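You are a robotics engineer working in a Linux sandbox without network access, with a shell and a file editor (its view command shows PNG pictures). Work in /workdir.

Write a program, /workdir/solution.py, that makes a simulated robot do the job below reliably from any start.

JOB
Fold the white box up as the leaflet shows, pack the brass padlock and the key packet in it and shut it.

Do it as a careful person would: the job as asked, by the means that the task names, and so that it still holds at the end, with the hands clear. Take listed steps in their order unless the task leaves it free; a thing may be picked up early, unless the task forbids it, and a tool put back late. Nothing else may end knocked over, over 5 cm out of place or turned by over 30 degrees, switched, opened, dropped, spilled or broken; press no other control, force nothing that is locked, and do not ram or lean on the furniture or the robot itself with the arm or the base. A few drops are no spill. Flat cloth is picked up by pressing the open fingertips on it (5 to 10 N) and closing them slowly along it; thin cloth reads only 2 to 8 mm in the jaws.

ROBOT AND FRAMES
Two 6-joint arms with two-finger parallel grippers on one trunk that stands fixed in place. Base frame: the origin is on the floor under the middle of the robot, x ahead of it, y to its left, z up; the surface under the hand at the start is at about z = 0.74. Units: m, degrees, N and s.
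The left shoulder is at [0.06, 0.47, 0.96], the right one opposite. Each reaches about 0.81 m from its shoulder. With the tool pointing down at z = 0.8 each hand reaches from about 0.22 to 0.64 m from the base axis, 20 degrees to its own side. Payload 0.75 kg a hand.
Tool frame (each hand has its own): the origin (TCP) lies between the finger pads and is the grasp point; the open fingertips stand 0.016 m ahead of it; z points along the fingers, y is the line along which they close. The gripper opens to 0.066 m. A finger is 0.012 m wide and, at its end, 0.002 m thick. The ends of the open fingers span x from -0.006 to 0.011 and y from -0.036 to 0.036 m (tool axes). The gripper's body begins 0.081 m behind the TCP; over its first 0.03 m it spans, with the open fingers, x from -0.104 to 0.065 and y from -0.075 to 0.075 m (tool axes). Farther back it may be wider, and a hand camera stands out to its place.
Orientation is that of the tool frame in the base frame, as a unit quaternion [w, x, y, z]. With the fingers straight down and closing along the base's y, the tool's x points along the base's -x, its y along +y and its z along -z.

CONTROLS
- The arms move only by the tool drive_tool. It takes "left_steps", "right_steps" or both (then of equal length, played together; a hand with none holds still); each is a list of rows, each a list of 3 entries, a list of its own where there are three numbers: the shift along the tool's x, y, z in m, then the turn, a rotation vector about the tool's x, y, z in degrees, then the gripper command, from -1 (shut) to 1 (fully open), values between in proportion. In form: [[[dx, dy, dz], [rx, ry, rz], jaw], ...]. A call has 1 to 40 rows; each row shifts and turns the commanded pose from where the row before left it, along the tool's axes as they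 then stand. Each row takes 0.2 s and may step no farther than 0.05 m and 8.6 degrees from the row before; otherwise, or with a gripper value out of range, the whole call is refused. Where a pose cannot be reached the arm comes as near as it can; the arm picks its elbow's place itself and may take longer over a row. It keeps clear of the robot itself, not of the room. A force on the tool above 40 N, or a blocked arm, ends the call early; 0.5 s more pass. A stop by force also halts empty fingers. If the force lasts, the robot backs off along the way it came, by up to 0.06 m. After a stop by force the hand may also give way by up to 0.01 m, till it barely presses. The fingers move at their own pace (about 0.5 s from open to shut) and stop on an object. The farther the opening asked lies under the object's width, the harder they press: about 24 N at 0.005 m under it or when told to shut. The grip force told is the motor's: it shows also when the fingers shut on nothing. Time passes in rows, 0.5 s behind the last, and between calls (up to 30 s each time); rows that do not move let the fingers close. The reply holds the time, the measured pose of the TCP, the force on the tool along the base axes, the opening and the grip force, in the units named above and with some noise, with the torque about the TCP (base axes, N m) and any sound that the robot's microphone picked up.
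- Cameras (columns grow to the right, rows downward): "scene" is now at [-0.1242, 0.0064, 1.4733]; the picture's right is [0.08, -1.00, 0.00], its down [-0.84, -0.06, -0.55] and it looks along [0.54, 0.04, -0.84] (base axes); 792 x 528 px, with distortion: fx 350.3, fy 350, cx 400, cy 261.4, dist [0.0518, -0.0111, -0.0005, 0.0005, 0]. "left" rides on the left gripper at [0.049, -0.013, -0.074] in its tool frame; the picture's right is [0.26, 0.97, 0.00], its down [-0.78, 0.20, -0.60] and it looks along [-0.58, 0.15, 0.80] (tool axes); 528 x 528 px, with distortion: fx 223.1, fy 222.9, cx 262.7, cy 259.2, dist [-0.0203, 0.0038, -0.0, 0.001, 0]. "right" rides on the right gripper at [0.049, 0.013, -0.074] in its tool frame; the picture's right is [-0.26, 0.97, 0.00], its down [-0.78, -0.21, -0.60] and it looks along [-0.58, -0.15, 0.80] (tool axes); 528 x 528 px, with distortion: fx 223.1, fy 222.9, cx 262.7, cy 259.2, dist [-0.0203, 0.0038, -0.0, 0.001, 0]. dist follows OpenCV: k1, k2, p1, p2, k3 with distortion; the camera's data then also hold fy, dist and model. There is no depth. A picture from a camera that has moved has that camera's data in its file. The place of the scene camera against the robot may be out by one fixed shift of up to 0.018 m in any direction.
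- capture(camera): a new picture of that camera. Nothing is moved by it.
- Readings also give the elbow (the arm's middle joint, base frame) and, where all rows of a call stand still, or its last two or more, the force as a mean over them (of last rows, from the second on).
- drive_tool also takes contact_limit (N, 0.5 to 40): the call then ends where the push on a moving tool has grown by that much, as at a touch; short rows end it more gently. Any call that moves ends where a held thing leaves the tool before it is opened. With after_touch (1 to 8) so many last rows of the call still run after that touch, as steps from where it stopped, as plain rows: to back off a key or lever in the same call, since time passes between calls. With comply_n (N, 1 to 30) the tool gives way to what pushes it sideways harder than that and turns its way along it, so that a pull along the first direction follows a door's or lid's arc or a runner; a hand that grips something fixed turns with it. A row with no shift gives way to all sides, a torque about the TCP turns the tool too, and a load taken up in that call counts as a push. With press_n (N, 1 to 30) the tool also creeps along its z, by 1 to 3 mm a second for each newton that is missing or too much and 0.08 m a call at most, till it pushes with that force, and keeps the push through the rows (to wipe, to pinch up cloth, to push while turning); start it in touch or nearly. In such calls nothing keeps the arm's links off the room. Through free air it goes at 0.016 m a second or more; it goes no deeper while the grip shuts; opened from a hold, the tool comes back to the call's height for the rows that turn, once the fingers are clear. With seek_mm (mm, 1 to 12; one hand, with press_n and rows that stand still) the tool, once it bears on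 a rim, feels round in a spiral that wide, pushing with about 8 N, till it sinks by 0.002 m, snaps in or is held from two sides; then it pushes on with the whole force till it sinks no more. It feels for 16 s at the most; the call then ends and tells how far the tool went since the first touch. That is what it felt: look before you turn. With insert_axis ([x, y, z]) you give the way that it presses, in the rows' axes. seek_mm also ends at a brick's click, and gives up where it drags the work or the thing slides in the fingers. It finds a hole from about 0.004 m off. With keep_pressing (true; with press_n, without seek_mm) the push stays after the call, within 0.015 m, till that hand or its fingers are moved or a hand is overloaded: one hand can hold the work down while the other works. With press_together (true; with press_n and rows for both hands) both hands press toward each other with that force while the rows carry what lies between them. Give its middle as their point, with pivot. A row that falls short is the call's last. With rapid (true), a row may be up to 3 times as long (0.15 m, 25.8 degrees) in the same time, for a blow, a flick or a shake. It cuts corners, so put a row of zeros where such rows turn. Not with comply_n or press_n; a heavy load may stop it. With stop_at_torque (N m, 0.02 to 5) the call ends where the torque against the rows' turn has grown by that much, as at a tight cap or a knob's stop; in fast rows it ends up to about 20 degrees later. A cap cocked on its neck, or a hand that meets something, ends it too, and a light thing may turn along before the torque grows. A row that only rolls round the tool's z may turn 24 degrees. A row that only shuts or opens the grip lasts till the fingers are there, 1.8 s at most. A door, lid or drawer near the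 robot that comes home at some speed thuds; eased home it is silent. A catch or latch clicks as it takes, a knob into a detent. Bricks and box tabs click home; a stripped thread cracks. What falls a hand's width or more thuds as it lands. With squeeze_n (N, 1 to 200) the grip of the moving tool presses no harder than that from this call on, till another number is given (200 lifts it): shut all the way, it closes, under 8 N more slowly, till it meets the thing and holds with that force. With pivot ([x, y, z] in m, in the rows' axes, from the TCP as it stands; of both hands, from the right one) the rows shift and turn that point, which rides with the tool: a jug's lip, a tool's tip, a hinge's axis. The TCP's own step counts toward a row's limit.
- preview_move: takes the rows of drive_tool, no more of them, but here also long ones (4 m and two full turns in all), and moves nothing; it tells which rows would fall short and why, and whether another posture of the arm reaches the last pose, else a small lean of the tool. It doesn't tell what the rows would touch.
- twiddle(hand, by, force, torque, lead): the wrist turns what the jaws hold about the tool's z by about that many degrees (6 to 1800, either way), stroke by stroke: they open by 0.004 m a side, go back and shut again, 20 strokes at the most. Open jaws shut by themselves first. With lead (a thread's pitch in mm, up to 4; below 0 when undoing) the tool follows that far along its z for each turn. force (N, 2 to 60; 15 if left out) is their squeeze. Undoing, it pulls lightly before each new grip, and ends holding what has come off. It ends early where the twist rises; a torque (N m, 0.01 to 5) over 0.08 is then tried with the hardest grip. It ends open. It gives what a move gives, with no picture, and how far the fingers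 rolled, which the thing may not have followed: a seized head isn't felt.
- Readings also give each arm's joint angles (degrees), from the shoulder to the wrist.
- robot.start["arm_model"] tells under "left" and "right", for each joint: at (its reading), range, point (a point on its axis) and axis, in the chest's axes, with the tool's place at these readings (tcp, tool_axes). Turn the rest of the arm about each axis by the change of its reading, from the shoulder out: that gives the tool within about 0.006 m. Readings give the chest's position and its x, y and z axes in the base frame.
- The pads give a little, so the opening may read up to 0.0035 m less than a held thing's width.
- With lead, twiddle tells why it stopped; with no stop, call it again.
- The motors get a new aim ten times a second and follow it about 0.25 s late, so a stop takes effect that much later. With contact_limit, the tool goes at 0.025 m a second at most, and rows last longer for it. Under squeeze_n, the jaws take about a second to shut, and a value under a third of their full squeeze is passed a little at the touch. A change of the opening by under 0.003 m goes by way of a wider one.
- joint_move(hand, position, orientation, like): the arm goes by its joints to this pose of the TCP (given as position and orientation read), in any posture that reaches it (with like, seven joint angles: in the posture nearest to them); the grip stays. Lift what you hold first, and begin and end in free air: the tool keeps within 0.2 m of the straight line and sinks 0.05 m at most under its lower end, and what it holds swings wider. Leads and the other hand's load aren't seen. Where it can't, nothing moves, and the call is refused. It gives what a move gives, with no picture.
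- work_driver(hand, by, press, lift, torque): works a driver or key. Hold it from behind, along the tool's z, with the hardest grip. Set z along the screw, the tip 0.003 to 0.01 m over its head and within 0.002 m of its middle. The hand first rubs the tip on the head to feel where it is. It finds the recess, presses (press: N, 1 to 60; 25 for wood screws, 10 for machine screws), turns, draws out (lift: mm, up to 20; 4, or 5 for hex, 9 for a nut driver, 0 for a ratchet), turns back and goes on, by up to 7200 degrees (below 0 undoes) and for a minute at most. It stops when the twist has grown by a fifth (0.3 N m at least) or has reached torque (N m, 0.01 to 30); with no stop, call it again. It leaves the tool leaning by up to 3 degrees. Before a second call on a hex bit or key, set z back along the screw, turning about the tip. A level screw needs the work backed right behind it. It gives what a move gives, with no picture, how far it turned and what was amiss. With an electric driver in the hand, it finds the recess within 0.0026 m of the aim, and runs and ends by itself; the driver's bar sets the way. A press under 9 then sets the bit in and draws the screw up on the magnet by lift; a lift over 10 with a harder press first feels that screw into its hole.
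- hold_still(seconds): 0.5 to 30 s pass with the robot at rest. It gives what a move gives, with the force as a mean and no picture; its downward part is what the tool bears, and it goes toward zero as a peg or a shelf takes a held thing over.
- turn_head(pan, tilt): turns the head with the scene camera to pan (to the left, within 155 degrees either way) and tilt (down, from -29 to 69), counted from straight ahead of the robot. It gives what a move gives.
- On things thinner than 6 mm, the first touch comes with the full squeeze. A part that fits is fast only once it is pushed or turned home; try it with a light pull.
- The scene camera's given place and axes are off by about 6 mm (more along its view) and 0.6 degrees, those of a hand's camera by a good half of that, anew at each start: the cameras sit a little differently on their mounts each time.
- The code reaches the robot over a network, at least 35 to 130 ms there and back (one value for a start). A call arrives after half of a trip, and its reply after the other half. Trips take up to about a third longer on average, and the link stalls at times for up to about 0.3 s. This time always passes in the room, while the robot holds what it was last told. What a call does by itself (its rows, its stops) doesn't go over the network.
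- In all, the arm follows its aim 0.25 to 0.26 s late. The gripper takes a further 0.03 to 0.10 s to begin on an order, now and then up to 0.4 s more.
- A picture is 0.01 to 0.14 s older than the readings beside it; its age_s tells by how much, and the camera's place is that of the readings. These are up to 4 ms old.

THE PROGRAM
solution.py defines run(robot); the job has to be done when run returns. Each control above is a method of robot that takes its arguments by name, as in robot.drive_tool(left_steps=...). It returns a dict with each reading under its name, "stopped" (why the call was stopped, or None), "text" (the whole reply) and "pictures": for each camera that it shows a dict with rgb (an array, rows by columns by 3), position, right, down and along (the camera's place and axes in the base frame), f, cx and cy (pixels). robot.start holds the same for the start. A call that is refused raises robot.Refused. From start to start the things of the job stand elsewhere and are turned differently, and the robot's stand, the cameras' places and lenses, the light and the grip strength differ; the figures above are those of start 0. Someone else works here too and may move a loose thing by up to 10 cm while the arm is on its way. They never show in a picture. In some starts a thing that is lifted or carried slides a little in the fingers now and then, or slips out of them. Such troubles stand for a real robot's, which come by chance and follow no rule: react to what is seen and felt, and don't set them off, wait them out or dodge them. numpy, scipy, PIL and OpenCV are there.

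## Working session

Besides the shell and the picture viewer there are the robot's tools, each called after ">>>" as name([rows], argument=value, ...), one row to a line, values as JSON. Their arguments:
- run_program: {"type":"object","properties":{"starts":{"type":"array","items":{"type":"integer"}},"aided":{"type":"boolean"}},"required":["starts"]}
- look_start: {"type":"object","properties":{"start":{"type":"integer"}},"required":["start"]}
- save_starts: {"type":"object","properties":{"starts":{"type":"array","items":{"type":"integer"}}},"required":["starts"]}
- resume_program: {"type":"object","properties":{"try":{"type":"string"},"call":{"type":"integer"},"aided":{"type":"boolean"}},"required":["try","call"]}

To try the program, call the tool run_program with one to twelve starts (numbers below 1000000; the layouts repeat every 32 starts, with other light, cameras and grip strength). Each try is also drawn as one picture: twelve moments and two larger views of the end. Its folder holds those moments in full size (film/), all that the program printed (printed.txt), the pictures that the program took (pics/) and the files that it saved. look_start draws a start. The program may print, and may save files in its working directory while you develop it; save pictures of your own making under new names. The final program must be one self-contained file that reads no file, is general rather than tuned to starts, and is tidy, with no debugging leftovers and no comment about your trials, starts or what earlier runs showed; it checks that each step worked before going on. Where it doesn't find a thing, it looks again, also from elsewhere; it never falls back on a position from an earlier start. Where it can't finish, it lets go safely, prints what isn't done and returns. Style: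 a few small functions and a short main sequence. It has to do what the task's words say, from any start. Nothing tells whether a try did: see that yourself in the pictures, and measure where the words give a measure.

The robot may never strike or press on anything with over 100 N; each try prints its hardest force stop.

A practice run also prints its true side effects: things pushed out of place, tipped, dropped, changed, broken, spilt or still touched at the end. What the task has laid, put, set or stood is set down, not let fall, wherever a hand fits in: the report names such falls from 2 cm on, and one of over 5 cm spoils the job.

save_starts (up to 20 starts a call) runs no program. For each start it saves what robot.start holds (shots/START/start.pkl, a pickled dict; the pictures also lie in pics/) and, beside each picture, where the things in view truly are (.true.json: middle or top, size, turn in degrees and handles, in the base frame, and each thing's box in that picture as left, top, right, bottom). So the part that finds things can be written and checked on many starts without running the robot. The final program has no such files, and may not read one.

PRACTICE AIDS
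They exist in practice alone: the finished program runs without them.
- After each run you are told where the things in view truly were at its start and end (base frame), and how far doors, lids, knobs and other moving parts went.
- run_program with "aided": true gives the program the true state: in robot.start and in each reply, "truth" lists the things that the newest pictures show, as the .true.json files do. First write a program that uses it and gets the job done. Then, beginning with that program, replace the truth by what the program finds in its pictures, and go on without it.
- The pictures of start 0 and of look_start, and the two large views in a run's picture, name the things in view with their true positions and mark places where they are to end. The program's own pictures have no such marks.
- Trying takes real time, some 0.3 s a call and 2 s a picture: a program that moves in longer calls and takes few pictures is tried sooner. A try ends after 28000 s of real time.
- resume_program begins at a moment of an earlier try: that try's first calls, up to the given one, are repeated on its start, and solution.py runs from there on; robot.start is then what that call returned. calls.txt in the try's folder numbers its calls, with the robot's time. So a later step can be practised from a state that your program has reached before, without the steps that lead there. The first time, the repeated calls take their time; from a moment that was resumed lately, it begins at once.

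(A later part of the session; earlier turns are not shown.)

```bash
cd /workdir; cat dev/job.py dev/final.py dev/all.py dev/box.py mk.sh dev/sum.sh
```

```text
# ---------------------------------------------------------------- the job

def fetch(bench, arm, thing, place, yaw, goal, goal_yaws, high):
    """Carry a thing to the goal, unless a last look from over it shows that it has gone."""
    rims = bench.box.rims()
    here, _ = plan_carry(arm, place, yaw, goal, goal_yaws, rims)
    if strain(arm, [here]) > 0.85 and np.linalg.norm((place - SHOULDER[arm.name])[:2]) > 0.58:
        return rake(arm, place)
    travel((arm, here.shifted(Z * 0.075)))
    score, place, yaw = bench.close_view(arm).search(thing, place, 0.025, yaw + np.r_[-15:16:3, 75:106:3])
    found(thing, score, place, yaw)  #dbg
    if score > FOUND:
        here, there = plan_carry(arm, place, yaw, goal, goal_yaws, rims)
        travel((arm, here.shifted(Z * 0.03)), clear=0.05)
        carry(arm, here, there, high)


def put_aside(bench, thing, other):
    """Lay a thing clear of the folding, beyond the box's front. Out of that hand's reach, the other hands it over on the blank."""
    arm, across, first = bench.front_arm, bench.aside, max(0.29, bench.room.near + 0.05)
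    for _ in range(6):
        (place, yaw), taken = bench.find(thing), bench.find(other)[0]
        if abs(place @ arm.outward - across) < 0.02 and first - 0.02 < place[0] < first + 0.22:
            return
        bench.look_over()
        if place @ arm.outward > -0.06:
            spots = [x * X + across * arm.outward + TABLE * Z for x in first + np.arange(0, 0.21, 0.02)]
            goal = min(spots, key=lambda spot: abs(spot[0] - place[0]) + 9 * max(0, 0.11 - np.linalg.norm(spot - taken)) + 9 * max(0, 0.06 - abs(spot[0] - 0.39)))
            bench.attempt(fetch, bench, arm, thing, place, yaw, goal, (90, 270), 0.028)
        else:
            goal = min((bench.box(x, y, 3) for x in (-40, 0, 40) for y in (-140, 150, 180, 210)), key=lambda spot: np.linalg.norm(spot[:2] - (0.35, 0)))
            bench.attempt(fetch, bench, arm.other, thing, place, yaw, goal, (0, 180), 0.028)
    raise Trouble(f'the {thing.__name__} could not be laid aside')


def make_room(bench):
    put_aside(bench, padlock, packet)
    put_aside(bench, packet, padlock)
    bench.look()


def station(bench, edge=0):
    """From where to where ahead the box may stand for work on its near (-1) or far (1) edge, or on its ends."""
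    near, far = bench.room.near, bench.room.far
    if edge < 0:
        return max(0.395, near + 0.153) + np.array([0, 0.03])
    return min(max(0.395, near + (0.085 if edge else 0.11)), far - (0.18 if edge else 0.145)) - np.array([0.025, 0])


def fold(bench, hoped, least, where, move, arm, *args):
    """Work on the first of these panels until it is seen to stay bent. Each time round a little less will do."""
    name = next(iter(hoped))
    for tries in range(5):
        bench.bring(*where)
        log(move.__name__, name)  #dbg
        through = bench.attempt(move, arm, bench.box, *args)
        bench.look(bench.box.bent(hoped if through else {}), list(hoped))
        if bench.box.bends[name] >= least - 2 * tries:
            return
    raise Trouble(f'the panel {name} would not stay folded')


def edge_of(box, side):
    return np.sign(box.x[0] * side)


def fold_tray(bench):
    """The sides up, their ears in, and the front wall rolled over the ears."""
    box = bench.box
    across = -0.025 if bench.lid_arm.name == 'right' else min(0.025, bench.room.left - 0.31)
    for side in sorted((1, -1), key=lambda side: abs(station(bench, edge_of(box, side))[0] - box.centre[0])):
        if bench.box.bends['side', side] > 80: continue  #dbg
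        low, high = station(bench, edge_of(box, side))
        skew = bench.box.x[1] * side
        nearer = np.clip(1.5 * (high - 0.395) + 0.35 * skew, 0, 0.07) if edge_of(box, side) > 0 and skew < 0.25 else 0
        fold(bench, {('side', side): 90, ('ear', side, 1): -25, ('ear', side, -1): -25}, 86, (low, high, across - nearer), raise_side, bench.arms, side)
    for side, end in itertools.product((1, -1), repeat=2):
        if bench.box.bends['ear', side, end] > 80: continue  #dbg
        fold(bench, {('ear', side, end): 91}, 86, (*station(bench), across), fold_ear, bench.lid_arm if end > 0 else bench.front_arm, side, end)
    if bench.box.bends['front'] < 80:  #dbgif
        fold_front(bench, across)


def fold_front(bench, across):
    """The front wall is done when its tabs have been heard to click and it is seen to stay up."""
    for _ in range(6):
        if bench.box.bends['front'] <= 80:
            bench.front_arm.clicks = 0
        bench.bring(*station(bench), across)
        log('front')  #dbg
        bench.attempt(roll_front, bench.front_arm, bench.box)
        bench.look(bench.box.bent({'front': 90, 'top': 88, 'inner': 92}), ['front'])
        if bench.box.bends['front'] <= 80:
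            bench.look(bench.box.bent({'top': 50, 'inner': 40}), ['front', 'top', 'inner'])
        elif bench.front_arm.clicks:
            return
    raise Trouble('the front wall\'s tabs would not click home')


def fold_lid(bench):
    """The wings and the flap creased against the table, and the back wall raised with the lid."""
    across = min(0.12, bench.aside - 0.135) * bench.front_arm.outward[1]
    for side in sorted((1, -1), key=lambda side: -edge_of(bench.box, side)):
        if bench.box.bends['wing', side] > 80: continue  #dbg
        fold(bench, {('wing', side): 94}, 90, (*station(bench, edge_of(bench.box, side)), across), crease_wing, bench.lid_arm, side)
    if bench.box.bends['flap'] < 50:  #dbgif
        fold(bench, {'flap': 60}, 54, (*station(bench), across), crease_flap, bench.lid_arm)
    if bench.box.bends['back'] < 25:  #dbgif
        fold(bench, {'back': 37, 'lid': 3}, 28, (*station(bench), 0.03 * bench.front_arm.outward[1]), raise_lid, bench.lid_arm)


def pack(bench):
    """Lay in whichever thing is not yet seen in the box."""
    for _ in range(8):
        missing = [(thing, x) for thing, x in ((padlock, -32), (packet, 32)) if not bench.holds(thing)]
        if not missing:
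            return
        thing, x = missing[0]
        bench.attempt(fetch, bench, bench.front_arm, thing, *bench.find(thing), bench.box(x, 0, 3), bench.box.yaw + np.array([0, 180]), 0.072)
        bench.look()
    raise Trouble(f'the {thing.__name__} could not be packed')


def shut(bench):
    """Shut the lid, and see that it stays down when both hands have let go."""
    for tries in range(5):
        log('shut')  #dbg
        if bench.box.bends['back'] + bench.box.bends['lid'] > 160:
            bench.attempt(press_lid, bench.front_arm, bench.box, 3 * tries)
        else:
            bench.bring(*station(bench), 0.03 * bench.front_arm.outward[1])
            bench.attempt(shut_lid, bench.lid_arm, bench.box)
        bench.look(bench.box.bent({'back': 88, 'lid': 92, 'flap': 86}), ['back', 'lid'])
        if bench.box.bends['back'] > 82 and bench.box.bends['back'] + bench.box.bends['lid'] > 176:
            return
    raise Trouble('the lid would not stay shut')


def job(bench):
    if not bench.box.standing():
        make_room(bench)
    fold_tray(bench)
    fold_lid(bench)
    if bench.box.bends['lid'] < 30:  #dbgif
        pack(bench)
    shut(bench)
    bench.park()


def run(robot):
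    bench = Bench(robot)
    steps = [('find the blank', Bench.get_ready), ('lay the padlock and the packet aside', make_room), ('fold the tray', fold_tray),
             ('fold the lid', fold_lid), ('pack the padlock and the packet', pack), ('shut the lid', shut)]
    try:
        while steps:
            steps[0][1](bench)
            steps.pop(0)
    except (Trouble, robot.Refused) as why:
        regain(bench.arms)
        print(f'Stopped because {why}. Not done: {", ".join(name for name, _ in steps)}.')
    bench.park()
def main(robot):
    job(restore(robot) if robot.start['t'] > 1 else ready(robot))


# ---------------------------------------------------------------- the box

CARD = 3 * MM


def mirrored(half):
    return half + [(-x, y) for x, y in reversed(half)]


# Each panel of the flat blank, in mm: the panel it hangs on, the way out across its crease, how far out that is, and its outline.
PANELS = {
    'floor': (None, (0, 0), 0, mirrored([(86.5, -71.6), (86.5, 71.6)])),
    'front': ('floor', (0, -1), 71.6, mirrored([(87, -124.7), (87, -71.6)])),
    'top': ('front', (0, -1), 124.7, mirrored([(85, -131.5), (85, -124.7)])),
    'inner': ('top', (0, -1), 131.5, mirrored([(30, -182.6), (31, -185.7), (64, -185.7), (65, -182.6), (82.5, -182.6), (84.6, -131.5)])),
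    'back': ('floor', (0, 1), 71.6, mirrored([(86.5, 71.6), (86.5, 124.4)])),
    'lid': ('back', (0, 1), 124.4, mirrored([(82, 124.4), (82, 257.5)])),
    'flap': ('lid', (0, 1), 257.5, mirrored([(77.5, 257.5), (65.5, 301.6)])),
}
for s in (1, -1):
    PANELS['side', s] = 'floor', (s, 0), 86.5, [(86.5 * s, -68.3), (139.5 * s, -68.3), (139.5 * s, 68.3), (86.5 * s, 68.3)]
    PANELS['wing', s] = 'lid', (s, 0), 82, [(x * s, y) for x, y in (
        (82, 131), (90, 132.5), (99, 138), (108, 148), (117, 161.5), (126.6, 180), (126.6, 232.7), (82, 250.4))]
    for e in (1, -1):
        PANELS['ear', s, e] = ('side', s), (0, e), 68.3, [(x * s, y * e) for x, y in (
            (89.5, 68.3), (137.6, 68.3), (137.6, 107.5), (128, 127.8), (89.5, 127.8))]


def draw_blank():
    """A map of the flat blank that tells the panel at each mm, and points along the panels' edges."""
    flat, rows = np.full((640, 640), 255, np.uint8), []
    for i, (*_, outline) in enumerate(PANELS.values()):
        corners = np.array(outline)
        cv2.fillPoly(flat, [np.int32((corners + 320) * 16)], i, shift=4)
        for a, b in zip(corners, np.roll(corners, -1, 0)):
            length = np.linalg.norm(b - a)
            out = (b - a)[::-1] * (1, -1) / length * np.sign(cv2.contourArea(np.float32(corners), True))
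            rows += [(i, *(a + (b - a) * (k + 0.5) / (length // 5)), 0, *out, 0) for k in range(int(length // 5))]
    rows = np.array(rows)
    beside = np.int32(rows[:, 1:3] + 1.6 * rows[:, 4:6] + 320.5)
    return flat, np.int32(rows[:, 0]), rows[:, 1:4] * MM, rows[:, 4:], flat[beside[:, 1], beside[:, 0]] < 255


FLAT, EDGE_PANEL, EDGE_POINT, EDGE_OUT, EDGE_CREASE = draw_blank()


class Box:
    """Where the blank lies and how far each crease is bent. Its x runs across it and its y toward the lid."""

    def __init__(self, centre, yaw, bends=None):
        self.centre, self.yaw, self.bends = np.array([centre[0], centre[1], TABLE]), yaw, {**dict.fromkeys(PANELS, 0), **(bends or {})}
        self.R = rot(Z, yaw)
        self.x, self.y = self.R[:, 0], self.R[:, 1]

    def __call__(self, x, y, z=0):
        """The place so many mm from the middle of the floor's underside."""
        return self.centre + self.R @ [x, y, z] * MM

    def moved(self, by):
        """The box shifted by mm along the base's x and y, and turned by degrees."""
        return Box(self.centre[:2] + np.array(by[:2]) * MM, self.yaw + by[2], self.bends)

    def bent(self, bends):
        return Box(self.centre, self.yaw, {**self.bends, **bends})

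    def distance(self, other):
        """How far the corners of the two floors lie apart, at the most."""
        return max(np.linalg.norm(self(*corner) - other(*corner)) for corner in PANELS['floor'][3])

    def standing(self):
        return [side for side in (1, -1) if self.bends['side', side] > 72]

    def lid_slope(self):
        """How high the lid's end stands, seen from the back wall's foot."""
        return self.bends['back'] + 0.7 * self.bends['lid']

    def placed(self):
        """For each panel, the turn and shift that take the middle of its card from the flat blank to the base frame."""
        frames = {None: (self.R, self(0, 0, 1.5))}
        for name, (parent, out, far, _) in PANELS.items():
            R, t = frames[parent]
            bend, crease = rot((out[1], -out[0], 0), self.bends[name]), np.array([*out, 0]) * far * MM
            frames[name] = R @ bend, t + R @ (crease - bend @ crease)
        return [frames[name] for name in PANELS]

    def panels(self):
        return [np.c_[outline, np.zeros(len(outline))] * MM @ R.T + t for (R, t), (*_, outline) in zip(self.placed(), PANELS.values())]

    def outlines(self, faces=0):
        """Points along the panels' edges, on their inner (1) or outer (-1) faces, and the ways out of and along the edges."""
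        R, t = (np.array(part)[EDGE_PANEL] for part in zip(*self.placed()))
        points, outs, alongs = (np.einsum('nij,nj->ni', R, flat) for flat in (EDGE_POINT + np.outer(faces, Z) * CARD / 2, EDGE_OUT, np.cross(Z, EDGE_OUT)))
        return points + t, outs, alongs

    def rims(self):
        return self.outlines()[0][::3]

    def edges(self, eye):
        """Which face of each edge point an eye sees, and whether the point shows there against the table or as a cut edge."""
        R, t = (np.array(part) for part in zip(*self.placed()))
        eyes = np.einsum('pi,pij->pj', eye - t, R)
        faces = np.sign(eyes[EDGE_PANEL, 2])
        points, outs, _ = self.outlines(faces)

        def met(points):
            """For each panel and point, how far along the line of sight the panel lies, as a share of the way to the point."""
            rays = (points - eye) @ R
            share = -eyes[:, 2:] / (rays[..., 2] + 1e-12)
            cells = np.int32(np.clip((eyes[:, None, :2] + share[..., None] * rays[..., :2]) / MM + 320.5, 0, 639))
            return np.where((FLAT[cells[..., 1], cells[..., 0]] == np.arange(len(R))[:, None]) & (share > 0), share, np.inf).min(0)
        sight = (eye - points) / np.linalg.norm(eye - points, axis=1)[:, None]
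        facing, broad = (outs * sight).sum(1), np.abs((R[EDGE_PANEL, :, 2] * sight).sum(1))
        beyond = met(points + outs * 3 * MM / np.maximum(broad, 0.3)[:, None])
        fluted = (np.abs(EDGE_OUT[:, 0]) > 0.6) & ~EDGE_CREASE & (facing > 0.3) & (beyond > 1.01)
        return faces, (met(points) > 0.995) & (broad > 0.08) & (np.isinf(beyond) | fluted)
#!/bin/sh
cd /workdir; cat dev/core.py dev/box.py dev/eyes.py dev/ops.py dev/bench.py dev/job.py dev/calib.py dev/dbg.py "$@" > solution.py
#!/bin/sh
# sum.sh RUN: troubles and repeats of each start
for d in /workdir/runs/$1_start*; do [ -f $d/log.txt ] || continue; echo "== $(basename $d) $(grep -c '^raise_side' $d/log.txt)s $(grep -c '^fold_ear' $d/log.txt)e $(grep -c '^front' $d/log.txt)f $(grep -c '  tight' $d/log.txt)t $(grep -c '^crease_wing' $d/log.txt)w $(grep -c '^crease_flap' $d/log.txt)fl $(grep -c '^raise_lid' $d/log.txt)l $(grep -c '^shut' $d/log.txt)sh $(grep -c rehome $d/log.txt)rh"; grep -E "TROUBLE|CRASH|FAILED|^END|  ! " $d/log.txt | grep -v "heard: click" | cut -c1-175; done
```

```bash
cd /workdir; cat dev/core.py dev/dbg.py dev/state.py
```

```text
import contextlib
import copy
import itertools

import cv2
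import numpy as np
from scipy.ndimage import gaussian_filter, map_coordinates, maximum_filter1d
from scipy.optimize import least_squares
from scipy.spatial.distance import cdist
from scipy.spatial.transform import Rotation

X, Y, Z = np.eye(3)
MM = 0.001
TABLE = 0.74
OPEN = 0.066


class Trouble(Exception):
    pass


class Slipped(Trouble):
    """A move ended because the jaws lost what they had between them."""


# ---------------------------------------------------------------- geometry

def unit(v):
    return np.asarray(v, float) / np.linalg.norm(v)


def spin(vector):
    """Rotation matrix of a rotation vector in degrees."""
    return cv2.Rodrigues(np.radians(np.asarray(vector, float)))[0]


def rot(axis, degrees):
    return spin(np.asarray(axis, float) * degrees)


def turn_between(A, B):
    return Rotation.from_matrix(A.T @ B).as_rotvec(degrees=True)


def frame(z, y):
    """Tool axes with the fingers along z, closing along y."""
    z = unit(z)
    y = unit(y - z * np.dot(y, z))
    return np.column_stack([np.cross(y, z), y, z])


def sind(a):
    return np.sin(np.radians(a))


def cosd(a):
    return np.cos(np.radians(a))


def heading(a):
    return np.array([cosd(a), sind(a)])


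def atand(y, x):
    return np.degrees(np.arctan2(y, x))


# ---------------------------------------------------------------- the arms

SHOULDER = {'left': np.array([0.06, 0.47, 0.96]), 'right': np.array([0.06, -0.47, 0.96])}
JOINT_SIGN = {'left': np.array([-1, 1, 1, -1, 1, -1]), 'right': np.ones(6)}
UPPER, BEND, FORE, HAND = 0.3059, 11.15, 0.3, 0.2
LOWEST, HIGHEST = np.array([-170, -100, 5, -140, 12, -170]), np.array([170, 70, 170, 140, 124, 170])
GAIN = np.array([1.3, 5.2, 4.2, 1.0, 1.4, 0.6])     # N m per degree of lag
FLIP = np.array([[0., 0, 1], [0, 1, 0], [-1, 0, 0]])


def links(name, q):
    """Joint axes, a point on each, and the tool's pose."""
    A = rot(Z, q[0])
    elbow = SHOULDER[name] + A @ rot(Y, q[1] + BEND) @ Z * UPPER
    F = A @ rot(Y, q[1] + q[2] - 90)
    G = F @ rot(X, q[3])
    R = G @ rot(Y, q[4]) @ rot(X, q[5]) @ FLIP
    wrist = elbow + F[:, 0] * FORE
    axes = np.array([Z, A[:, 1], A[:, 1], F[:, 0], G[:, 1], R[:, 2]])
    return axes, np.array([SHOULDER[name], SHOULDER[name], elbow, wrist, wrist, wrist]), wrist + R[:, 2] * HAND, R


def fk(name, q):
    return links(name, q)[2:]


def ik(name, p, R):
    w = p - R[:, 2] * HAND - SHOULDER[name]
    d = np.linalg.norm(w)
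    if not 0.1 < d < UPPER + FORE - 0.001:
        return None
    azimuth, rise = atand(w[1], w[0]), atand(w[2], np.hypot(w[0], w[1]))
    a = np.degrees(np.arccos((UPPER ** 2 + d * d - FORE ** 2) / (2 * UPPER * d)))
    b = np.degrees(np.arccos((FORE ** 2 + d * d - UPPER ** 2) / (2 * FORE * d)))
    M = (rot(Z, azimuth) @ rot(Y, b - rise)).T @ R @ FLIP.T
    return np.array([azimuth, 90 - rise - a - BEND, a + b + BEND, atand(M[1, 0], -M[2, 0]),
                     np.degrees(np.arccos(np.clip(M[0, 0], -1, 1))), atand(M[0, 1], M[0, 2])])


def jaw_command(gap):
    return float(np.clip(gap / (OPEN / 2) - 1, -1, 1))


def fingertip(R, gap, finger):
    """The lowest corner of a fingertip (finger -1 or 1; 0 is midway), in tool axes."""
    return np.array([3.85 * MM - 5 * MM * np.clip(R[2, 0] / 0.08, -1, 1), finger * gap / 2, 16.3 * MM])


class Pose:
    """Where a fingertip is, how the tool stands, the jaw's gap, how much farther it is told to shut, and the push."""

    def __init__(self, tip, R, gap=0.0, finger=0, bite=0.0, push=(0, 0, 0)):
        self.tip, self.R, self.gap, self.finger = np.array(tip, float), R, gap, finger
        self.bite, self.push = bite, np.array(push, float)

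    def but(self, **changes):
        return Pose(**{**vars(self), **changes})

    def shifted(self, by, **changes):
        return self.but(tip=self.tip + by, **changes)

    def tcp(self):
        return self.tip - self.R @ fingertip(self.R, self.gap, self.finger)

    def about(self, finger):
        """The same pose, told by another finger."""
        return self.but(tip=self.tcp() + self.R @ fingertip(self.R, self.gap, finger), finger=finger)

    def toward(self, other, t):
        mix = {k: getattr(self, k) * (1 - t) + getattr(other, k) * t for k in ('tip', 'gap', 'bite', 'push')}
        return self.but(R=self.R @ spin(turn_between(self.R, other.R) * t), **mix)


# Balls (x, y, z, radius in tool axes) that cover the hand behind its fingers.
BALLS = np.array([[0, 55, -98, 22], [0, -55, -98, 22], [0, 0, -105, 36], [-78, 0, -98, 28], [44, 0, -88, 25],
                  [0, 0, -150, 40], [0, 0, -200, 40], [0, 0, -45, 26]]) * MM


def balls(*poses):
    return np.vstack([np.c_[pose.tcp() + BALLS[:, :3] @ pose.R.T, BALLS[:, 3]] for pose in poses])


def strain(arm, poses, rims=None, others=None):
    """How near these poses come to the arm's limits, the table, the robot's plate, given points and the other hand's poses.

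    Under 1 is within bounds."""
    joints = [ik(arm.name, pose.tcp(), pose.R) for pose in poses]
    if any(q is None for q in joints):
        return 9
    q, hand = np.array(joints), balls(*poses)
    centres, radii = hand[:, :3], hand[:, 3]
    aimed = centres + np.repeat([pose.push for pose in poses], len(BALLS), 0) * 1.5 * MM
    reach = max(np.linalg.norm(pose.tcp() - pose.R[:, 2] * HAND - SHOULDER[arm.name]) for pose in poses)
    parts = [(reach - 0.47) / 0.11, 1 - np.minimum(q - LOWEST, HIGHEST - q).min() / 25, np.ptp(q, axis=0).max() / 200,
             1 - ((centres[:, 2] - radii).min() - TABLE - 0.005) / 0.03,
             1 - (np.maximum(aimed[:, 0] - 0.175, aimed[:, 2] - 0.845) - radii).min() / 0.04]
    parts += [1 - np.abs(q - failed).max(1).min() / 60 for failed in arm.unreached]
    body = hand[np.arange(len(hand)) % len(BALLS) < len(BALLS) - 1]
    for points in (arm.leaflet, rims):
        if points is not None:
            parts.append(1 - (cdist(body[:, :3], points) - body[:, 3:]).min() / 0.04)
    if others:
        other = balls(*others)
        parts.append(1 - ((cdist(centres, other[:, :3]) - radii[:, None] - other[:, 3]).min() - 0.01) / 0.05)
    strain.parts = np.round(parts, 2)  #dbg
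    return max(parts)


class Arm:
    def __init__(self, robot, name):
        self.robot, self.name, self.outward = robot, name, Y * np.sign(SHOULDER[name][1])
        self.errors = np.zeros(15)      # joint offsets, tool turn, tool shift and base shift that the readings lack
        self.clicks, self.leaflet, self.unreached = 0, None, []
        self.read(robot.start)
        (p, R), picture = self.read_pose, robot.start['pictures'][name]
        self.mount = R.T @ (picture['position'] - p), R.T @ np.column_stack([picture[k] for k in ('right', 'down', 'along')])
        self.pose = Pose(Z, np.eye(3), min(self.opening, OPEN))
        self.take_measured()

    def true(self, q, errors=None):
        e = self.errors if errors is None else errors
        p, R = fk(self.name, q + e[:6])
        R = R @ spin(e[6:9])
        return p + (R @ e[9:12] + e[12:]) * MM, R

    def camera(self, q, errors=None):
        p, R = self.true(q, errors)
        return p + R @ self.mount[0], R @ self.mount[1]

    def joints(self, pose):
        e = self.errors
        q = ik(self.name, pose.tcp() - (pose.R @ e[9:12] + e[12:]) * MM, pose.R @ spin(e[6:9]).T)
        if q is None:
            raise Trouble(f'a pose is out of the {self.name} arm\'s reach')
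        return q - e[:6]

    def read(self, reply):
        name = self.name
        self.read_pose = np.array(reply[name + '_position']), Rotation.from_quat(np.roll(reply[name + '_orientation'], -1)).as_matrix()
        q = np.delete(reply[name + '_joint angles'], 2) * JOINT_SIGN[name]
        finer = ik(name, *self.read_pose)
        self.read_q = finer if finer is not None and np.abs(finer - q).max() < 1 else q
        self.opening, self.grip = reply[name + '_opening'], reply[name + '_finger_force']
        self.force = np.array(reply[name + '_contact_force'])
        self.clicks += reply.get('text', '').count('click')

    def measured(self):
        p, R = self.true(self.read_q)
        return self.pose.but(tip=p + R @ fingertip(R, self.opening, self.pose.finger), R=R, gap=self.opening)

    def take_measured(self):
        """Go on from where the arm has stopped."""
        self.aim, self.q, self.sense, self.load, self.adrift = self.read_pose, self.read_q, np.zeros(6), np.zeros(3), True
        self.pose = self.measured().but(push=(0, 0, 0), gap=self.pose.gap)

    def row(self, q, pose):
        """A row that brings the joints to q, allowing for their sag, their friction and the push."""
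        self.sense = np.clip(self.sense + 8 * (q - self.q), -1, 1)
        axes, points, p, R = links(self.name, q)
        tip = p + R @ fingertip(R, pose.gap, pose.finger)
        lever = np.linalg.norm(((points[3] + tip) / 2 - points[0])[:2]) - 0.345
        sag = np.array([0, -0.87 - 2.9 * lever, -0.3, 0, 0, 0])
        play = np.array([0.1, 0.67 + lever, 0.35, 0.2, 0.35, 0.3])
        aim = fk(self.name, q + sag + play * self.sense + np.cross(axes, tip - points) @ (pose.push + self.load) / GAIN)
        row = [(self.aim[1].T @ (aim[0] - self.aim[0])).tolist(), turn_between(self.aim[1], aim[1]).tolist(), jaw_command(pose.gap - pose.bite)]
        self.aim, self.q, self.pose = aim, q, pose
        return row

    def line(self, poses, step=0.02, turn=5):
        """Rows that take the fingertip straight from pose to pose."""
        rows = []
        for goal in poses:
            start = self.pose.about(goal.finger)
            n = max(np.linalg.norm(goal.tip - start.tip) / step, np.linalg.norm(turn_between(start.R, goal.R)) / turn,
                    np.linalg.norm(goal.push - start.push) / 6, abs(goal.gap - start.gap) * abs(goal.finger) / 0.012, 1)
            n = int(np.ceil(n - 0.01))
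            for pose in (start.toward(goal, (i + 1) / n) for i in range(n)):
                rows.append(self.row(self.joints(pose), pose))
        return rows

    def swing(self, goal):
        """Rows that go by the joints, through free air."""
        q0, q1 = self.q, self.joints(goal)
        for n in itertools.count(1):
            way = [q0 + (q1 - q0) * i / n for i in range(n + 1)]
            tools = [fk(self.name, q) for q in way]
            if all(np.linalg.norm(a[0] - b[0]) < 0.09 and np.linalg.norm(turn_between(a[1], b[1])) < 16
                   for a, b in zip(tools, tools[1:])):
                return [self.row(q, goal) for q in way[1:]]

    def home(self, goal):
        """A joint move, which also fixes where the commanded pose is."""
        q = self.joints(goal)
        p, R = fk(self.name, q)
        try:
            self.read(self.robot.joint_move(hand=self.name, position=p.tolist(), orientation=np.roll(Rotation.from_matrix(R).as_quat(), 1).tolist(),
                                            like=np.insert(q * JOINT_SIGN[self.name], 2, 0).tolist()))
        except self.robot.Refused as why:
            raise Trouble(f'a joint move was refused: {why}')
        self.take_measured()
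        self.aim, self.adrift = (p, R), False

    def stiffen(self, share=0.7, most=14):
        """Push harder by a share of the force that keeps the fingertip from its place."""
        axes, points, p, R = links(self.name, self.q)
        levers = np.cross(axes, self.pose.tip - points)
        self.load = self.load + share * np.linalg.solve(levers.T @ (levers / np.degrees(GAIN)[:, None]), self.pose.tip - self.measured().tip)
        self.load *= most / max(most, np.linalg.norm(self.load))

    def plain(self, steps, gap):
        """Rows of plain shifts, which need no knowledge of where the commanded pose is."""
        return [[(self.aim[1].T @ step).tolist(), [0, 0, 0], jaw_command(gap)] for step in steps]

    def back_off(self):
        """Rows that let go and take the hand up and away, from wherever it has stopped."""
        p = self.read_pose[0]
        steps = [Z * 0.02] * int(np.clip((TABLE + 0.17 - p[2]) / 0.02, 0, 8)) + [self.outward * 0.025] * (3 if p @ self.outward < 0.15 else 0)
        return self.plain([Z * 0, Z * 0] + steps, max(self.pose.gap, self.opening + 0.02 * (self.grip > 2)))

    def go(self, *poses, step=0.02, turn=5, **options):
        return drive({self: self.line(poses, step, turn)}, **options)


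def drive(plans, **options):
    """Play the rows of one or both arms."""
    n = max(map(len, plans.values()))
    plans = {arm: rows + [[[0, 0, 0], [0, 0, 0], rows[-1][2]]] * (n - len(rows)) for arm, rows in plans.items()}
    first = next(iter(plans))
    for i in range(0, n, 40):
        steps = {arm.name + '_steps': rows[i:i + 40] for arm, rows in plans.items()}
        rapid = any(np.linalg.norm(r[0]) > 0.049 or np.linalg.norm(r[1]) > 8.5 for rows in steps.values() for r in rows)
        try:
            reply = first.robot.drive_tool(**steps, **options, **({'rapid': True} if rapid else {}))
        except first.robot.Refused as why:
            reply = {**first.robot.hold_still(seconds=0.5), 'stopped': why}
        for arm in plans:
            arm.read(reply)
        if reply['stopped'] or 'out of reach' in reply['text']:
            for arm in (first, first.other):
                arm.unreached += [arm.q] * (f'{arm.name} hand out of reach' in reply['text'])
                arm.read(reply)
                arm.take_measured()
            why = str(reply['stopped'] or 'out of reach')
            raise (Slipped if 'left the tool' in why else Trouble)('the arms were stopped: ' + why)


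import pickle, time
np.set_printoptions(suppress=True, linewidth=200, precision=1)
SHORT = {'white box ' + k: v for k, v in {'right side': 'R', 'left side': 'L', 'right front ear': 'rf', 'left front ear': 'lf', 'right back ear': 'rb', 'left back ear': 'lb', 'front wall': 'F', 'wall top': 'T', 'inner wall': 'I', 'back wall': 'B', 'lid': 'lid', 'right lid wing': 'rw', 'left lid wing': 'lw', 'lid flap': 'flap'}.items()}
KEYS = dict(R=('side', 1), L=('side', -1), rf=('ear', 1, -1), lf=('ear', -1, -1), rb=('ear', 1, 1), lb=('ear', -1, 1), F='front', T='top', I='inner', B='back', lid='lid', flap='flap', rw=('wing', 1), lw=('wing', -1))
TR, NOTE, PLAN, DATA, BRIEF, SEEN, PICS, VERBOSE = {}, [], [], [], [], {}, [], [True]
class Spy:
    def __init__(s, robot): s.robot = robot; s.start = robot.start; s.Refused = robot.Refused; s.note(robot.start); s.n = 0
    def note(s, r):
        for t in r.get('truth', []): TR[SHORT.get(t['name'], t['name'])] = t
        TR['t'] = r.get('t', TR.get('t'))
    def __getattr__(s, k):
        def call(**kw):
            r = getattr(s.robot, k)(**kw); s.note(r); s.last = r; s.n += 1; TR['n'] = s.n
            ex = [l for l in r['text'].split('\n') if l and not l.startswith(('t:', 'left_', 'right_', 'chest', 'head pan', 'left joints', 'right joints', 'stops so far'))]
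            if ex and k not in ('capture', 'turn_head'): log('  !', r['t'], ' | '.join(ex)[:110])
            return r
        return call
def angles(keys=None): return ' '.join(('%s=%.1f' if keys == ['F', 'T', 'I'] else '%s=%.0f') % (k, TR[k]['now']) for k in (keys or SHORT.values()) if k in TR and (keys or abs(TR[k]['now']) > 1))
def where():
    if 'white box' not in TR: return 't%.0f' % TR['t']
    b = TR['white box']; return 't%.0f box %.0f %.0f %.0f %s' % (TR['t'], b['centre'][0] * 1000, b['centre'][1] * 1000, b['yaw'] % 360, 'tilt%s' % b['tilt'] if b['tilt'] else '')
def state(a):
    m = a.measured(); return '%s e%s r%s F%s g%.1f/%.0f' % (a.name[0], ((m.tip - a.pose.tip) * 1000).round().astype(int), (a.pose.R @ turn_between(a.pose.R, m.R)).round().astype(int), a.force.round().astype(int), a.opening * 1000, a.grip)
def show(t, arm, key=None):
    if not VERBOSE[0]: return
    w = where(); log(' ', t, w if w.split()[2:] != SEEN.get('w') else '', angles(key) if key else moved(), state(arm)); SEEN['w'] = w.split()[2:]
def true_box():
    return Box(TR['white box']['centre'], TR['white box']['yaw'], {v: TR[k]['now'] for k, v in KEYS.items() if k in TR})
def moved():
    key = [k for k in SHORT.values() if k in TR and abs(TR[k]['now'] - SEEN.get(k, 0)) > 1.5]; SEEN.update({k: TR[k]['now'] for k in key})
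    return angles(key) if key else '-'
def keep(bench, tag, pics=()):
    st = dict(arms=[(a.errors, a.mount) for a in bench.arms], room=vars(bench.room), box=(bench.box.centre, bench.box.yaw, bench.box.bends), rest={k: v for k, v in vars(bench).items() if k in ('head', 'aside')}, off=SEEN.get('off'))
    DATA.append(dict(tag=tag, n=TR['n'], state=pickle.loads(pickle.dumps(st)), truth=dict(TR), q=[a.read_q for a in bench.arms]))
def restore(robot):
    import base64, zlib
    S = pickle.loads(zlib.decompress(base64.b64decode(STATES)))
    pic = robot.capture(camera='scene')['pictures']['scene']
    st = S[min(S, key=lambda k: abs(k[0] - robot.start['t']) + 1e4 * abs(k[1] - pic['f'] - 7 * pic['cx']))]
    robot.start.setdefault('pictures', {})
    for n in ('left', 'right'): robot.start['pictures'].setdefault(n, pic)
    bench = Bench(robot); vars(bench).update(st['rest']); bench.box = Box(*st['box']); bench.room = Room.__new__(Room); vars(bench.room).update(st['room']); bench.front_arm, bench.lid_arm = bench.arms if bench.box.y[1] < 0 else bench.arms[::-1]; SEEN['off'] = st['off']
    for a, (e, m) in zip(bench.arms, st['arms']):
        a.errors, a.mount, a.leaflet = e, m, bench.room.leaflet; a.take_measured(); a.home(a.pose.shifted(Z * 0.005))
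    bench.look()
    return bench
def ready(robot):
    bench = Bench(robot); bench.get_ready()
    if 'white box' in TR: tb = true_box(); SEEN['off'] = bench.box.centre - tb.centre
    log('ready', [(n, r.max()) for n, r in NOTE], where(), SEEN.get('off', Z * 0)[:2] * 1000, 'room %.0f %.0f %.0f' % (bench.room.near * 1000, bench.room.far * 1000, bench.room.left * 1000)); keep(bench, 'ready')
    return bench
LINES = []
def log(*a):
    if BRIEF: LINES.append('  ' + ' '.join(BRIEF)); BRIEF.clear()
    LINES.append(' '.join(map(str, a)))
def looked(bench, support, box):
    o = 'look#%d %.2f %s' % (TR['n'], support, where())
    if 'white box' in TR:
        tb = true_box(); d = (box.centre - tb.centre - SEEN['off'])[:2] * 1000
        o += ' d%s %.1f ' % (d.round().astype(int), (box.yaw - tb.yaw + 180) % 360 - 180)
        o += ' '.join('%s=%.0f(%+.0f)' % (k, tb.bends[v], box.bends[v] - tb.bends[v]) for k, v in KEYS.items() if k in TR and (abs(box.bends[v] - tb.bends[v]) > 5 or abs(tb.bends[v] - SEEN.get('L' + k, 0)) > 2))
        SEEN.update({'L' + k: tb.bends[v] for k, v in KEYS.items()}); moved()
    else:
        o += ' %s %.0f ' % ((box.centre[:2] * 1000).round(), box.yaw % 360) + ' '.join('%s=%.0f' % (k, box.bends[v]) for k, v in KEYS.items() if abs(box.bends[v] - bench.box.bends[v]) > 3)
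    log(o, ' '.join(p for p in PLAN if float(p[1:5]) > 0.85)); PLAN.clear()
    old, bench.box = bench.box, box; keep(bench, 'look'); bench.box = old
def found(thing, score, place, yaw):
    n, off, dy = {'padlock': ('brass padlock', 0, -16), 'packet': ('key packet', 90, 0)}[thing.__name__]; o = '  found %s %.2f %s %.0f' % (thing.__name__, score, (place[:2] * 1000).round().astype(int), yaw % 360)
    if n in TR: t = TR[n]; c = t['centre'] + rot(Z, t['yaw']) @ Y * dy * MM + SEEN['off']; o += ' d%s %.0f' % (((place - c)[:2] * 1000).round().astype(int), (yaw - t['yaw'] - off + 90) % 180 - 90)
    log(o)
def run(robot):
    import traceback
    try: main(Spy(robot)); log('END', where(), angles())
    except Trouble as e: log('FAILED', e, where(), angles(), ' '.join(PLAN))
    except Exception: log(traceback.format_exc()); log('CRASH', where())
    finally:
        pickle.dump(DATA, open('data.pkl', 'wb')); open('log.txt', 'w').write('\n'.join(LINES) + '\n'); print(LINES[-1][:200])
import sys,pickle,numpy as np,base64,zlib
# state.py RUN:CALL ... -> dev/calib.py holds the bench's knowledge at the last look up to that call, keyed by robot time
S={}
for a in sys.argv[1:]:
    run,call=a.split(':'); D=[d for d in pickle.load(open(f'/workdir/runs/{run}/data.pkl','rb')) if 'state' in d and d['n']<=int(call)]
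    t=float(open(f'/workdir/runs/{run}/calls.txt').read().split('\n')[[l.split(' ')[0] for l in open(f'/workdir/runs/{run}/calls.txt')].index(call)].split()[1])
    d=D[-1]; import json,glob; J=json.load(open(sorted(glob.glob(f'/workdir/runs/{run}/pics/*_scene.json'))[-1])); S[t,J['f']+J['cx']*7]=d['state']; print(run,d['n'],d['tag'],t)
open('/workdir/dev/calib.py','w').write('STATES=%r\n'%base64.b64encode(zlib.compress(pickle.dumps(S))))
```

```bash
cd /workdir; cat dev/bench.py; for s in 38 67 74 49; do echo == $s; grep -A14 '^front' runs/084_start$s/log.txt | cut -c1-170; done
```

```text
# ---------------------------------------------------------------- finding out where the hands truly are

ERRORS = np.array([1.5, 0.5, 0.5, 3, 3, 2, 0.4, 0.4, 0.4, 0.5, 0.5, 0.5, 20, 20, 1.5])     # how large an arm's errors may be


def survey(arm, box, room, count=10):
    """Poses, as unlike as may be, from which the hand's camera looks at the flat blank."""
    def roomy(q):
        return q[4] > 28 and abs(q[5]) < 145
    poses = []
    for y, far, lean, toward, jaws in itertools.product((-160, -50, 60, 170), (0.24, 0.32, 0.4), (15, 30, 45), range(0, 360, 45), range(0, 360, 30)):
        R = leaning(lean, toward, jaws)
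        pose = Pose(box(0, y) - R @ (arm.mount[1][:, 2] * far + arm.mount[0] - Z * 0.016), R, OPEN)
        if 0.08 < pose.tip[2] - TABLE < 0.2 and 0.3 < pose.tip[0] < room.far - 0.12 and strain(arm, [pose]) < 0.8 and roomy(arm.joints(pose)):
            poses.append(pose)
    if len(poses) < count:
        raise Trouble(f'the {arm.name} hand cannot come near the blank')
    joints = np.array([arm.joints(pose) for pose in poses]) * (2, 2, 2, 1, 1, 0.5)
    chosen = [int(np.argmax([pose.tip[2] - pose.R[2, 2] for pose in poses]))]
    while len(chosen) < count:
        chosen.append(int(cdist(joints, joints[chosen]).min(1).argmax()))
    order = chosen[:1]
    while len(order) < count:
        order.append(min(set(chosen) - set(order), key=lambda i: np.linalg.norm(joints[i] - joints[order[-1]])))
    return [poses[i] for i in order]


def find_mount(arm, views):
    """Where the camera sits on the hand, from the fingers that all its pictures show."""
    mean = views[0].moved(*arm.mount)
    mean.shade, mean.hidden = np.mean([view.shade for view in views], 0), 0 * mean.hidden
    fingers = Fingers(OPEN)
    shift = fit(lambda x: (fingers, [mean.nudged(np.r_[x, 0, 0, 0])]), (5, 5, 5), (22, 16, 12, 8, 5, 3, 3))
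    return arm.mount[0] + shift * MM, arm.mount[1]


def locate(view, box, starts):
    """The view moved to where it truly was taken from, or None."""
    for start in starts:
        x = fit(lambda x: (box, [view.nudged(x + start)]), (15, 15, 10, 4, 4, 4), (30, 20, 14, 9, 6, 4, 2, 2))
        support = view.nudged(x + start).support(box)[1]
        if len(support) > 60 and support.mean() > 0.75:
            return view.nudged(x + start)


def calibrate(arm, box, shots):
    """Fit the arm's errors to pictures of the flat blank, each with the joints' readings. Tells how many fitted."""
    def misses(errors):
        cameras = [(arm.camera(q, errors), view) for q, view in located]
        return np.concatenate([np.r_[(p - view.place) / MM, 3 * turn_between(A, view.axes)] for (p, A), view in cameras] + [errors / ERRORS])
    arm.mount = find_mount(arm, [view for _, view in shots])
    starts = [np.r_[0, 0, 0, a, b, 0] for a, b in itertools.product((0, -6, 6), repeat=2)]
    for _ in range(2):
        located = []
        for q, view in shots:
            view = locate(view.moved(*arm.camera(q)), box, starts)
            if view:
                located.append((q, view))
                arm.errors = least_squares(misses, arm.errors, loss='soft_l1').x
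    NOTE.append((len(located), np.linalg.norm(misses(arm.errors)[:-15].reshape(-1, 6), axis=1).round(1)))  #dbg
    return np.sum(np.linalg.norm(misses(arm.errors)[:-15].reshape(-1, 6), axis=1) < 4)


def parked(arm):
    return Pose([0.3, 0.48 * arm.outward[1], 0.98], frame(-Z, rot(Z, -15 * arm.outward[1]) @ Y), OPEN)


class Bench:
    """The robot, and what it has seen of the table and the box."""

    def __init__(self, robot):
        self.robot, self.arms = robot, (Arm(robot, 'left'), Arm(robot, 'right'))
        self.arms[0].other, self.arms[1].other = self.arms[::-1]

    def picture(self, camera):
        return View(self.robot.capture(camera=camera)['pictures'][camera])

    def overview(self):
        return self.picture('scene').moved(*self.head)

    def close_view(self, arm):
        return self.picture(arm.name).moved(*arm.camera(arm.read_q))

    def take_in(self, view):
        """Note the room round the flat blank, and which hand is at the blank's front and which at its lid."""
        self.room = Room(view, self.box)
        self.front_arm, self.lid_arm = self.arms if self.box.y[1] < 0 else self.arms[::-1]
        edge = self.room.left if self.front_arm.name == 'left' else -self.room.right
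        self.aside = min(max(0.28, (self.box.rims() @ self.front_arm.outward).max() + 0.06), edge - 0.03)
        for arm in self.arms:
            arm.leaflet = self.room.leaflet

    def find_flat(self):
        for pan, tilt in ((0, 55), (-20, 50), (20, 50), (0, 42)):
            self.robot.turn_head(pan=pan, tilt=tilt)
            view = self.picture('scene')
            support, self.box = find_blank(view)
            if support > 0.75:
                return view
        raise Trouble('the flat blank is not to be seen')

    def take_survey(self, arm):
        shots = []
        for pose in survey(arm, self.box, self.room):
            if self.attempt(travel, (arm, pose), clear=0.13):
                shots.append((arm.read_q, self.picture(arm.name)))
        travel((arm, parked(arm)), clear=0.13)
        return shots

    def get_ready(self):
        """Find the blank, and learn from it how far the arms' readings and the cameras are out."""
        for arm in self.arms:
            arm.home(parked(arm))
        for _ in range(3):
            self.take_in(self.find_flat())
            shots = [self.take_survey(arm) for arm in self.arms]
            view = self.picture('scene')
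            if find_blank(view)[1].distance(self.box) < 0.003 and all(calibrate(arm, self.box, own) >= 6 for arm, own in zip(self.arms, shots)):
                break
        else:
            raise Trouble('the hands could not be located by their cameras')
        shift = np.mean([arm.errors[12:14] for arm in self.arms], 0)
        for arm in self.arms:
            arm.errors[12:14] -= shift
            arm.pose = arm.measured().but(gap=OPEN)
        self.box, view = self.box.moved([*-shift, 0]), view.nudged(np.r_[-shift, 0, 0, 0, 0])
        view = view.nudged(fit(lambda x: (self.box, [view.nudged(x)]), (15, 15, 15, 0.7, 0.7, 0.7), (6, 4, 3, 2, 2)))
        self.head = view.place, view.axes
        self.take_in(view)

    def attempt(self, move, *args, **options):
        """Whether a move went through. Where it did not, the hands are taken clear."""
        try:
            move(*args, **options)
            return True
        except Trouble as why:
            log('  TROUBLE', move.__name__, str(why)[:90], where(), moved())  #dbg
            regain(self.arms)
            return False

    def park(self):
        """Take both hands out of the work and out of the picture."""
        if any(np.linalg.norm(arm.pose.tip - parked(arm).tip) > 0.01 for arm in self.arms):
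            self.attempt(travel, *((arm, parked(arm)) for arm in self.arms))

    def viewing(self, arm, box):
        """A pose from which the hand's camera looks at the box, or at its lid while that is being worked on."""
        at = box(0, 120 * (box.bends['front'] > 80 and box.lid_slope() < 15))
        off = 0.3 if arm is self.lid_arm and box.lid_slope() >= 15 else 0.1
        place = np.clip(at[0] + 0.02, 0.33, min(0.44, self.room.far - 0.12)) * X + max(at @ arm.outward + off, -0.02) * arm.outward
        return Pose(place + Z * (TABLE + 0.16), leaning(30, 90 * arm.outward[1], 90 - 90 * arm.outward[1]), OPEN)

    def look(self, guess=None, loose=()):
        """See where the box is and how it is bent. The loose bends may be quite other than guessed."""
        guess = guess or self.box
        for farther in (0, 0.05, 0.15):
            self.attempt(travel, *((arm, self.viewing(arm, guess).shifted(arm.outward * farther)) for arm in self.arms))
            self.views = [self.overview()] + [self.close_view(arm) for arm in self.arms]
            support, box = follow(guess, self.views, loose)
            if support < 0.72 or box.distance(guess) > 0.02:
                _, place, yaw = self.views[0].search(card(box.bends), guess.centre, 0.16, guess.yaw + np.arange(-45, 46, 3))
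                support, box = max((support, box), follow(Box(place, yaw, guess.bends), self.views, loose), key=lambda found: found[0])
            looked(self, support, box)  #dbg
            if support > 0.6:
                self.box = box
                return
            loose = list(PANELS)[1:]
        raise Trouble('the box cannot be made out')

    def look_over(self):
        """See from afar where the flat blank is."""
        self.box = find_blank(self.overview())[1]

    def bring(self, low, high, left):
        """Get the box between these distances ahead and so far to the left and, once a side stands, square to the robot."""
        for _ in range(7):
            box = self.box
            yaw = 180 * round(box.yaw / 180) if box.standing() else box.yaw
            goal = Box((np.clip(box.centre[0], low + 0.008, high - 0.008), left), yaw, box.bends)
            if low <= box.centre[0] <= high and abs(box.yaw - yaw) < 4 and abs(box.centre[1] - goal.centre[1]) < (0.015 if box.standing() else 0.03):
                return
            if box.standing():
                self.look(goal if self.attempt(slide, self.arms, box, goal) else box)
            else:
                self.attempt(drag, self.arms[int(box(0, 50)[1] < 0)], box, goal)
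                self.look(box.moved([*(goal.centre - box.centre)[:2] / MM * 0.7, 0]))
        raise Trouble('the box would not slide to its place')

    def holds(self, thing):
        """Whether the last look showed this thing in the box, where the walls may hide part of it."""
        scores = [view.search(thing, self.box.centre, 0.055, self.box.yaw + np.arange(0, 360, 15))[0] for view in self.views]
        log('  holds', thing.__name__, np.round(np.float64(scores), 2).tolist())  #dbg
        return max(scores) > 0.37

    def find(self, thing):
        """The place and the turn of a thing on the table."""
        room = self.room
        self.park()
        for spot in (None, *itertools.product((0.33, 0.45), (0.3, 0.1, -0.1, -0.3))):
            if spot:
                arm = self.arms[spot[1] < 0]
                self.attempt(travel, (arm, parked(arm).but(tip=[*spot, 0.96])), (arm.other, parked(arm.other)), clear=0.2)
            view = self.close_view(arm) if spot else self.overview()
            _, place, yaw = view.search(thing, (room.near + 0.22, (room.left + room.right) / 2),
                                        np.array([0.26, (room.left - room.right) / 2 + 0.03]), range(0, 360, 10))
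            score, place, yaw = view.search(thing, place, 0.03, yaw + np.r_[-12:13:4])
            found(thing, score, place, yaw)  #dbg
            if score > FOUND:
                return place, yaw
        raise Trouble(f'the {thing.__name__} is not to be seen')
== 38
front
  off 1 1st(-1 T=18 I=17) 2nd(-6 T=30 I=20) T=42 [30. 41.] held - [30. 41.] F[-10.  16.   6.]
  creased t554 box 439 -24 181  T=19 I=7 l e[2 1 0] r[0 0 0] F[-6  3  5] g0.0/26
  over t560 box 440 -24 181  F=86.0 T=39.5 I=16.1 l e[-2 -3  4] r[-1  0  0] F[-6  6  6] g56.3/1
  tight t565 box 441 -24 181  F=90.0 T=70.9 I=109.3 l e[1 0 1] r[0 0 0] F[ 10 -10  -5] g8.4/29
  slid  F=89.7 T=77.4 I=103.0 l e[2 1 4] r[0 0 0] F[-9 13 29] g8.4/30
  free  F=89.6 T=78.3 I=100.8 l e[-1  0  2] r[0 0 0] F[ 2 -2  5] g0.0/26
  ! 579.1 heard: click, click
  pressed  F=89.5 T=90.3 I=88.9 l e[0 0 0] r[0 0 0] F[ 1 -3 -6] g0.0/26
look#264 0.94 t584 box 438 -26 181  d[0 0] -0.3 lf=90(+2) F=90(-2) T=90(-3) I=89(+3) l0.92[ 0.9  0.4  0.4 -0.4 -3.6 -5.2  0.5]
look#272 0.84 t598 box 417 123 179  d[-1 -1] 0.5  
crease_wing ('wing', -1)
  off 0 1st(-1 lw=26) 2nd(-4 lw=34) lw=157 [-29.  13.] held lw=162 [-30.  11.] F[ 1. -1.  5.]
look#287 0.85 t632 box 416 130 178  d[-1 -1] 0.4 lw=95(-0) 
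look#295 0.84 t644 box 500 124 179  d[-1 -1] 0.1  
== 67
front
  off 0 1st(-1 T=17 I=16) 2nd(-3 T=25) T=39 I=17 [35. 40.] held - [35. 40.] F[-12. -19.   8.]
  creased t606 box 404 -17 357  T=17 I=5 r e[ 0 -2 -2] r[-1  0  0] F[-6 -2  5] g0.1/24
  over  F=88.8 T=36.4 I=13.6 r e[0 2 3] r[0 0 0] F[-5 -5  6] g56.4/2
  tight t617 box 405 -17 358  F=89.9 T=71.1 I=109.1 r e[0 0 1] r[0 0 0] F[10  9 -2] g8.1/28
  ! 621.1 heard: click, click
  slid  F=90.0 T=80.2 I=100.2 r e[1 0 4] r[0 0 0] F[ 1  0 34] g8.3/29
  free  F=89.6 T=80.0 I=99.1 r e[ 0 -2  0] r[0 0 0] F[4 4 2] g0.0/26
  pressed  F=89.5 T=90.3 I=89.0 r e[ 0 -1  0] r[0 0 0] F[ 0  0 -6] g0.0/26
look#293 0.91 t636 box 403 -15 358  d[-1  0] 0.3 rf=90(+4) lf=90(+3) F=90(-2) T=90(-2) I=89(+3) 
  rehome False r e[ 6 -4 -1] r[ 0 -1  0] F[-9 -7  0] g65.8/0
look#303 0.91 t653 box 383 -127 359  d[0 0] 1.1  
crease_wing ('wing', 1)
  off 0 1st(-2 rw=34) 2nd(-7 rw=40) rw=155 [-29.  13.] held rw=160 [-30.  12.] F[ 5. -3.  4.]
look#318 0.91 t690 box 383 -134 0  d[-1  0] 0.9 rw=94(-2) 
== 74
front
  off 0 1st(-1 T=19 I=15) 2nd(-3 F=2 T=25) F=-0 T=41 [34. 40.] held - [34. 40.] F[-10. -17.   7.]
  creased t519 box 392 -17 359  T=19 I=4 r e[ 0 -2  0] r[0 0 0] F[-6 -2  5] g0.2/18
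  over t525 box 392 -18 359  F=85.1 T=42.6 I=14.4 r e[0 4 3] r[0 0 0] F[-5 -5  6] g57.0/2
  tight  F=88.9 T=77.6 I=91.5 r e[-1  3 -1] r[1 0 0] F[ 9 10 -7] g17.0/19
  tight  F=90.0 T=70.2 I=109.9 r e[-1 -1  3] r[0 0 0] F[-1  0 -4] g8.4/24
  slid  F=89.7 T=79.5 I=100.9 r e[ 0 -1  5] r[ 0 -1  0] F[ -9 -11  34] g8.5/24
  ! 542.2 heard: click, click
  free t542 box 393 -18 359  F=89.6 T=79.7 I=99.4 r e[ 0 -2 -1] r[0 0 0] F[-2 -4  3] g0.0/19
  pressed  F=89.5 T=90.1 I=89.1 r e[ 0 -1  0] r[0 0 0] F[ 2  2 -5] g0.0/19
look#246 0.89 t552 box 390 -15 359  d[0 0] 0.0 F=90(-2) T=90(-2) I=89(+3) 
look#254 0.89 t566 box 352 -118 0  d[2 0] 0.4  
crease_wing ('wing', 1)
  off 1 1st(-1 rw=28) 2nd(-5 rw=37) rw=157 [-30.  13.] held rw=160 [-30.  13.] F[ 5. -3.  5.]
look#269 0.87 t603 box 352 -125 1  d[1 0] 0.3 rw=94(-1) 
== 49
front
  off 0 1st(-1 T=18 I=16) 2nd(-2 F=3 T=21) F=-0.1 T=37.5 I=17.6 [36. 40.] held - [36. 40.] F[-10.  21.   7.]
  creased t499 box 395 -35 178  T=16 I=5 l e[ 2  3 -1] r[0 0 0] F[-7  4  5] g0.1/19
  over t505 box 396 -35 178  F=90.5 T=33.1 I=12.7 l e[-2  0  3] r[0 0 0] F[-6  8  7] g56.5/0
  tight  F=89.6 T=69.9 I=105.2 l e[ 0 -1  1] r[-1 -1  0] F[  9 -10  -3] g12.0/16
  tight t513 box 397 -35 177  F=90.0 T=69.9 I=110.2 l e[2 1 1] r[0 0 0] F[ 11 -14  -1] g8.4/24
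  slid  F=89.7 T=77.9 I=102.5 l e[2 1 3] r[ 0 -1  0] F[ 1 -2 29] g8.5/25
  free  F=89.6 T=79.0 I=100.1 l e[1 1 3] r[0 0 0] F[-1  2  4] g0.0/20
  ! 527.5 heard: click, click
  pressed  F=89.5 T=89.3 I=89.9 l e[ 0  1 -2] r[0 0 0] F[ 0 -2 -6] g0.0/20
look#249 0.91 t532 box 395 -37 177  d[-2  0] 0.9 rf=90(+3) lf=90(+2) F=90(-1) T=89(-2) I=90(+2) 
look#257 0.91 t546 box 384 113 179  d[-3 -2] 0.6  
crease_wing ('wing', -1)
  off 1 1st(-1 lw=27) 2nd(-4 lw=38) lw=155 [-27.  13.] held lw=162 [-28.  11.] F[7. 1. 3.]
look#272 0.91 t584 box 384 116 178  d[-3 -1] 0.9 lw=94(+1) 
```

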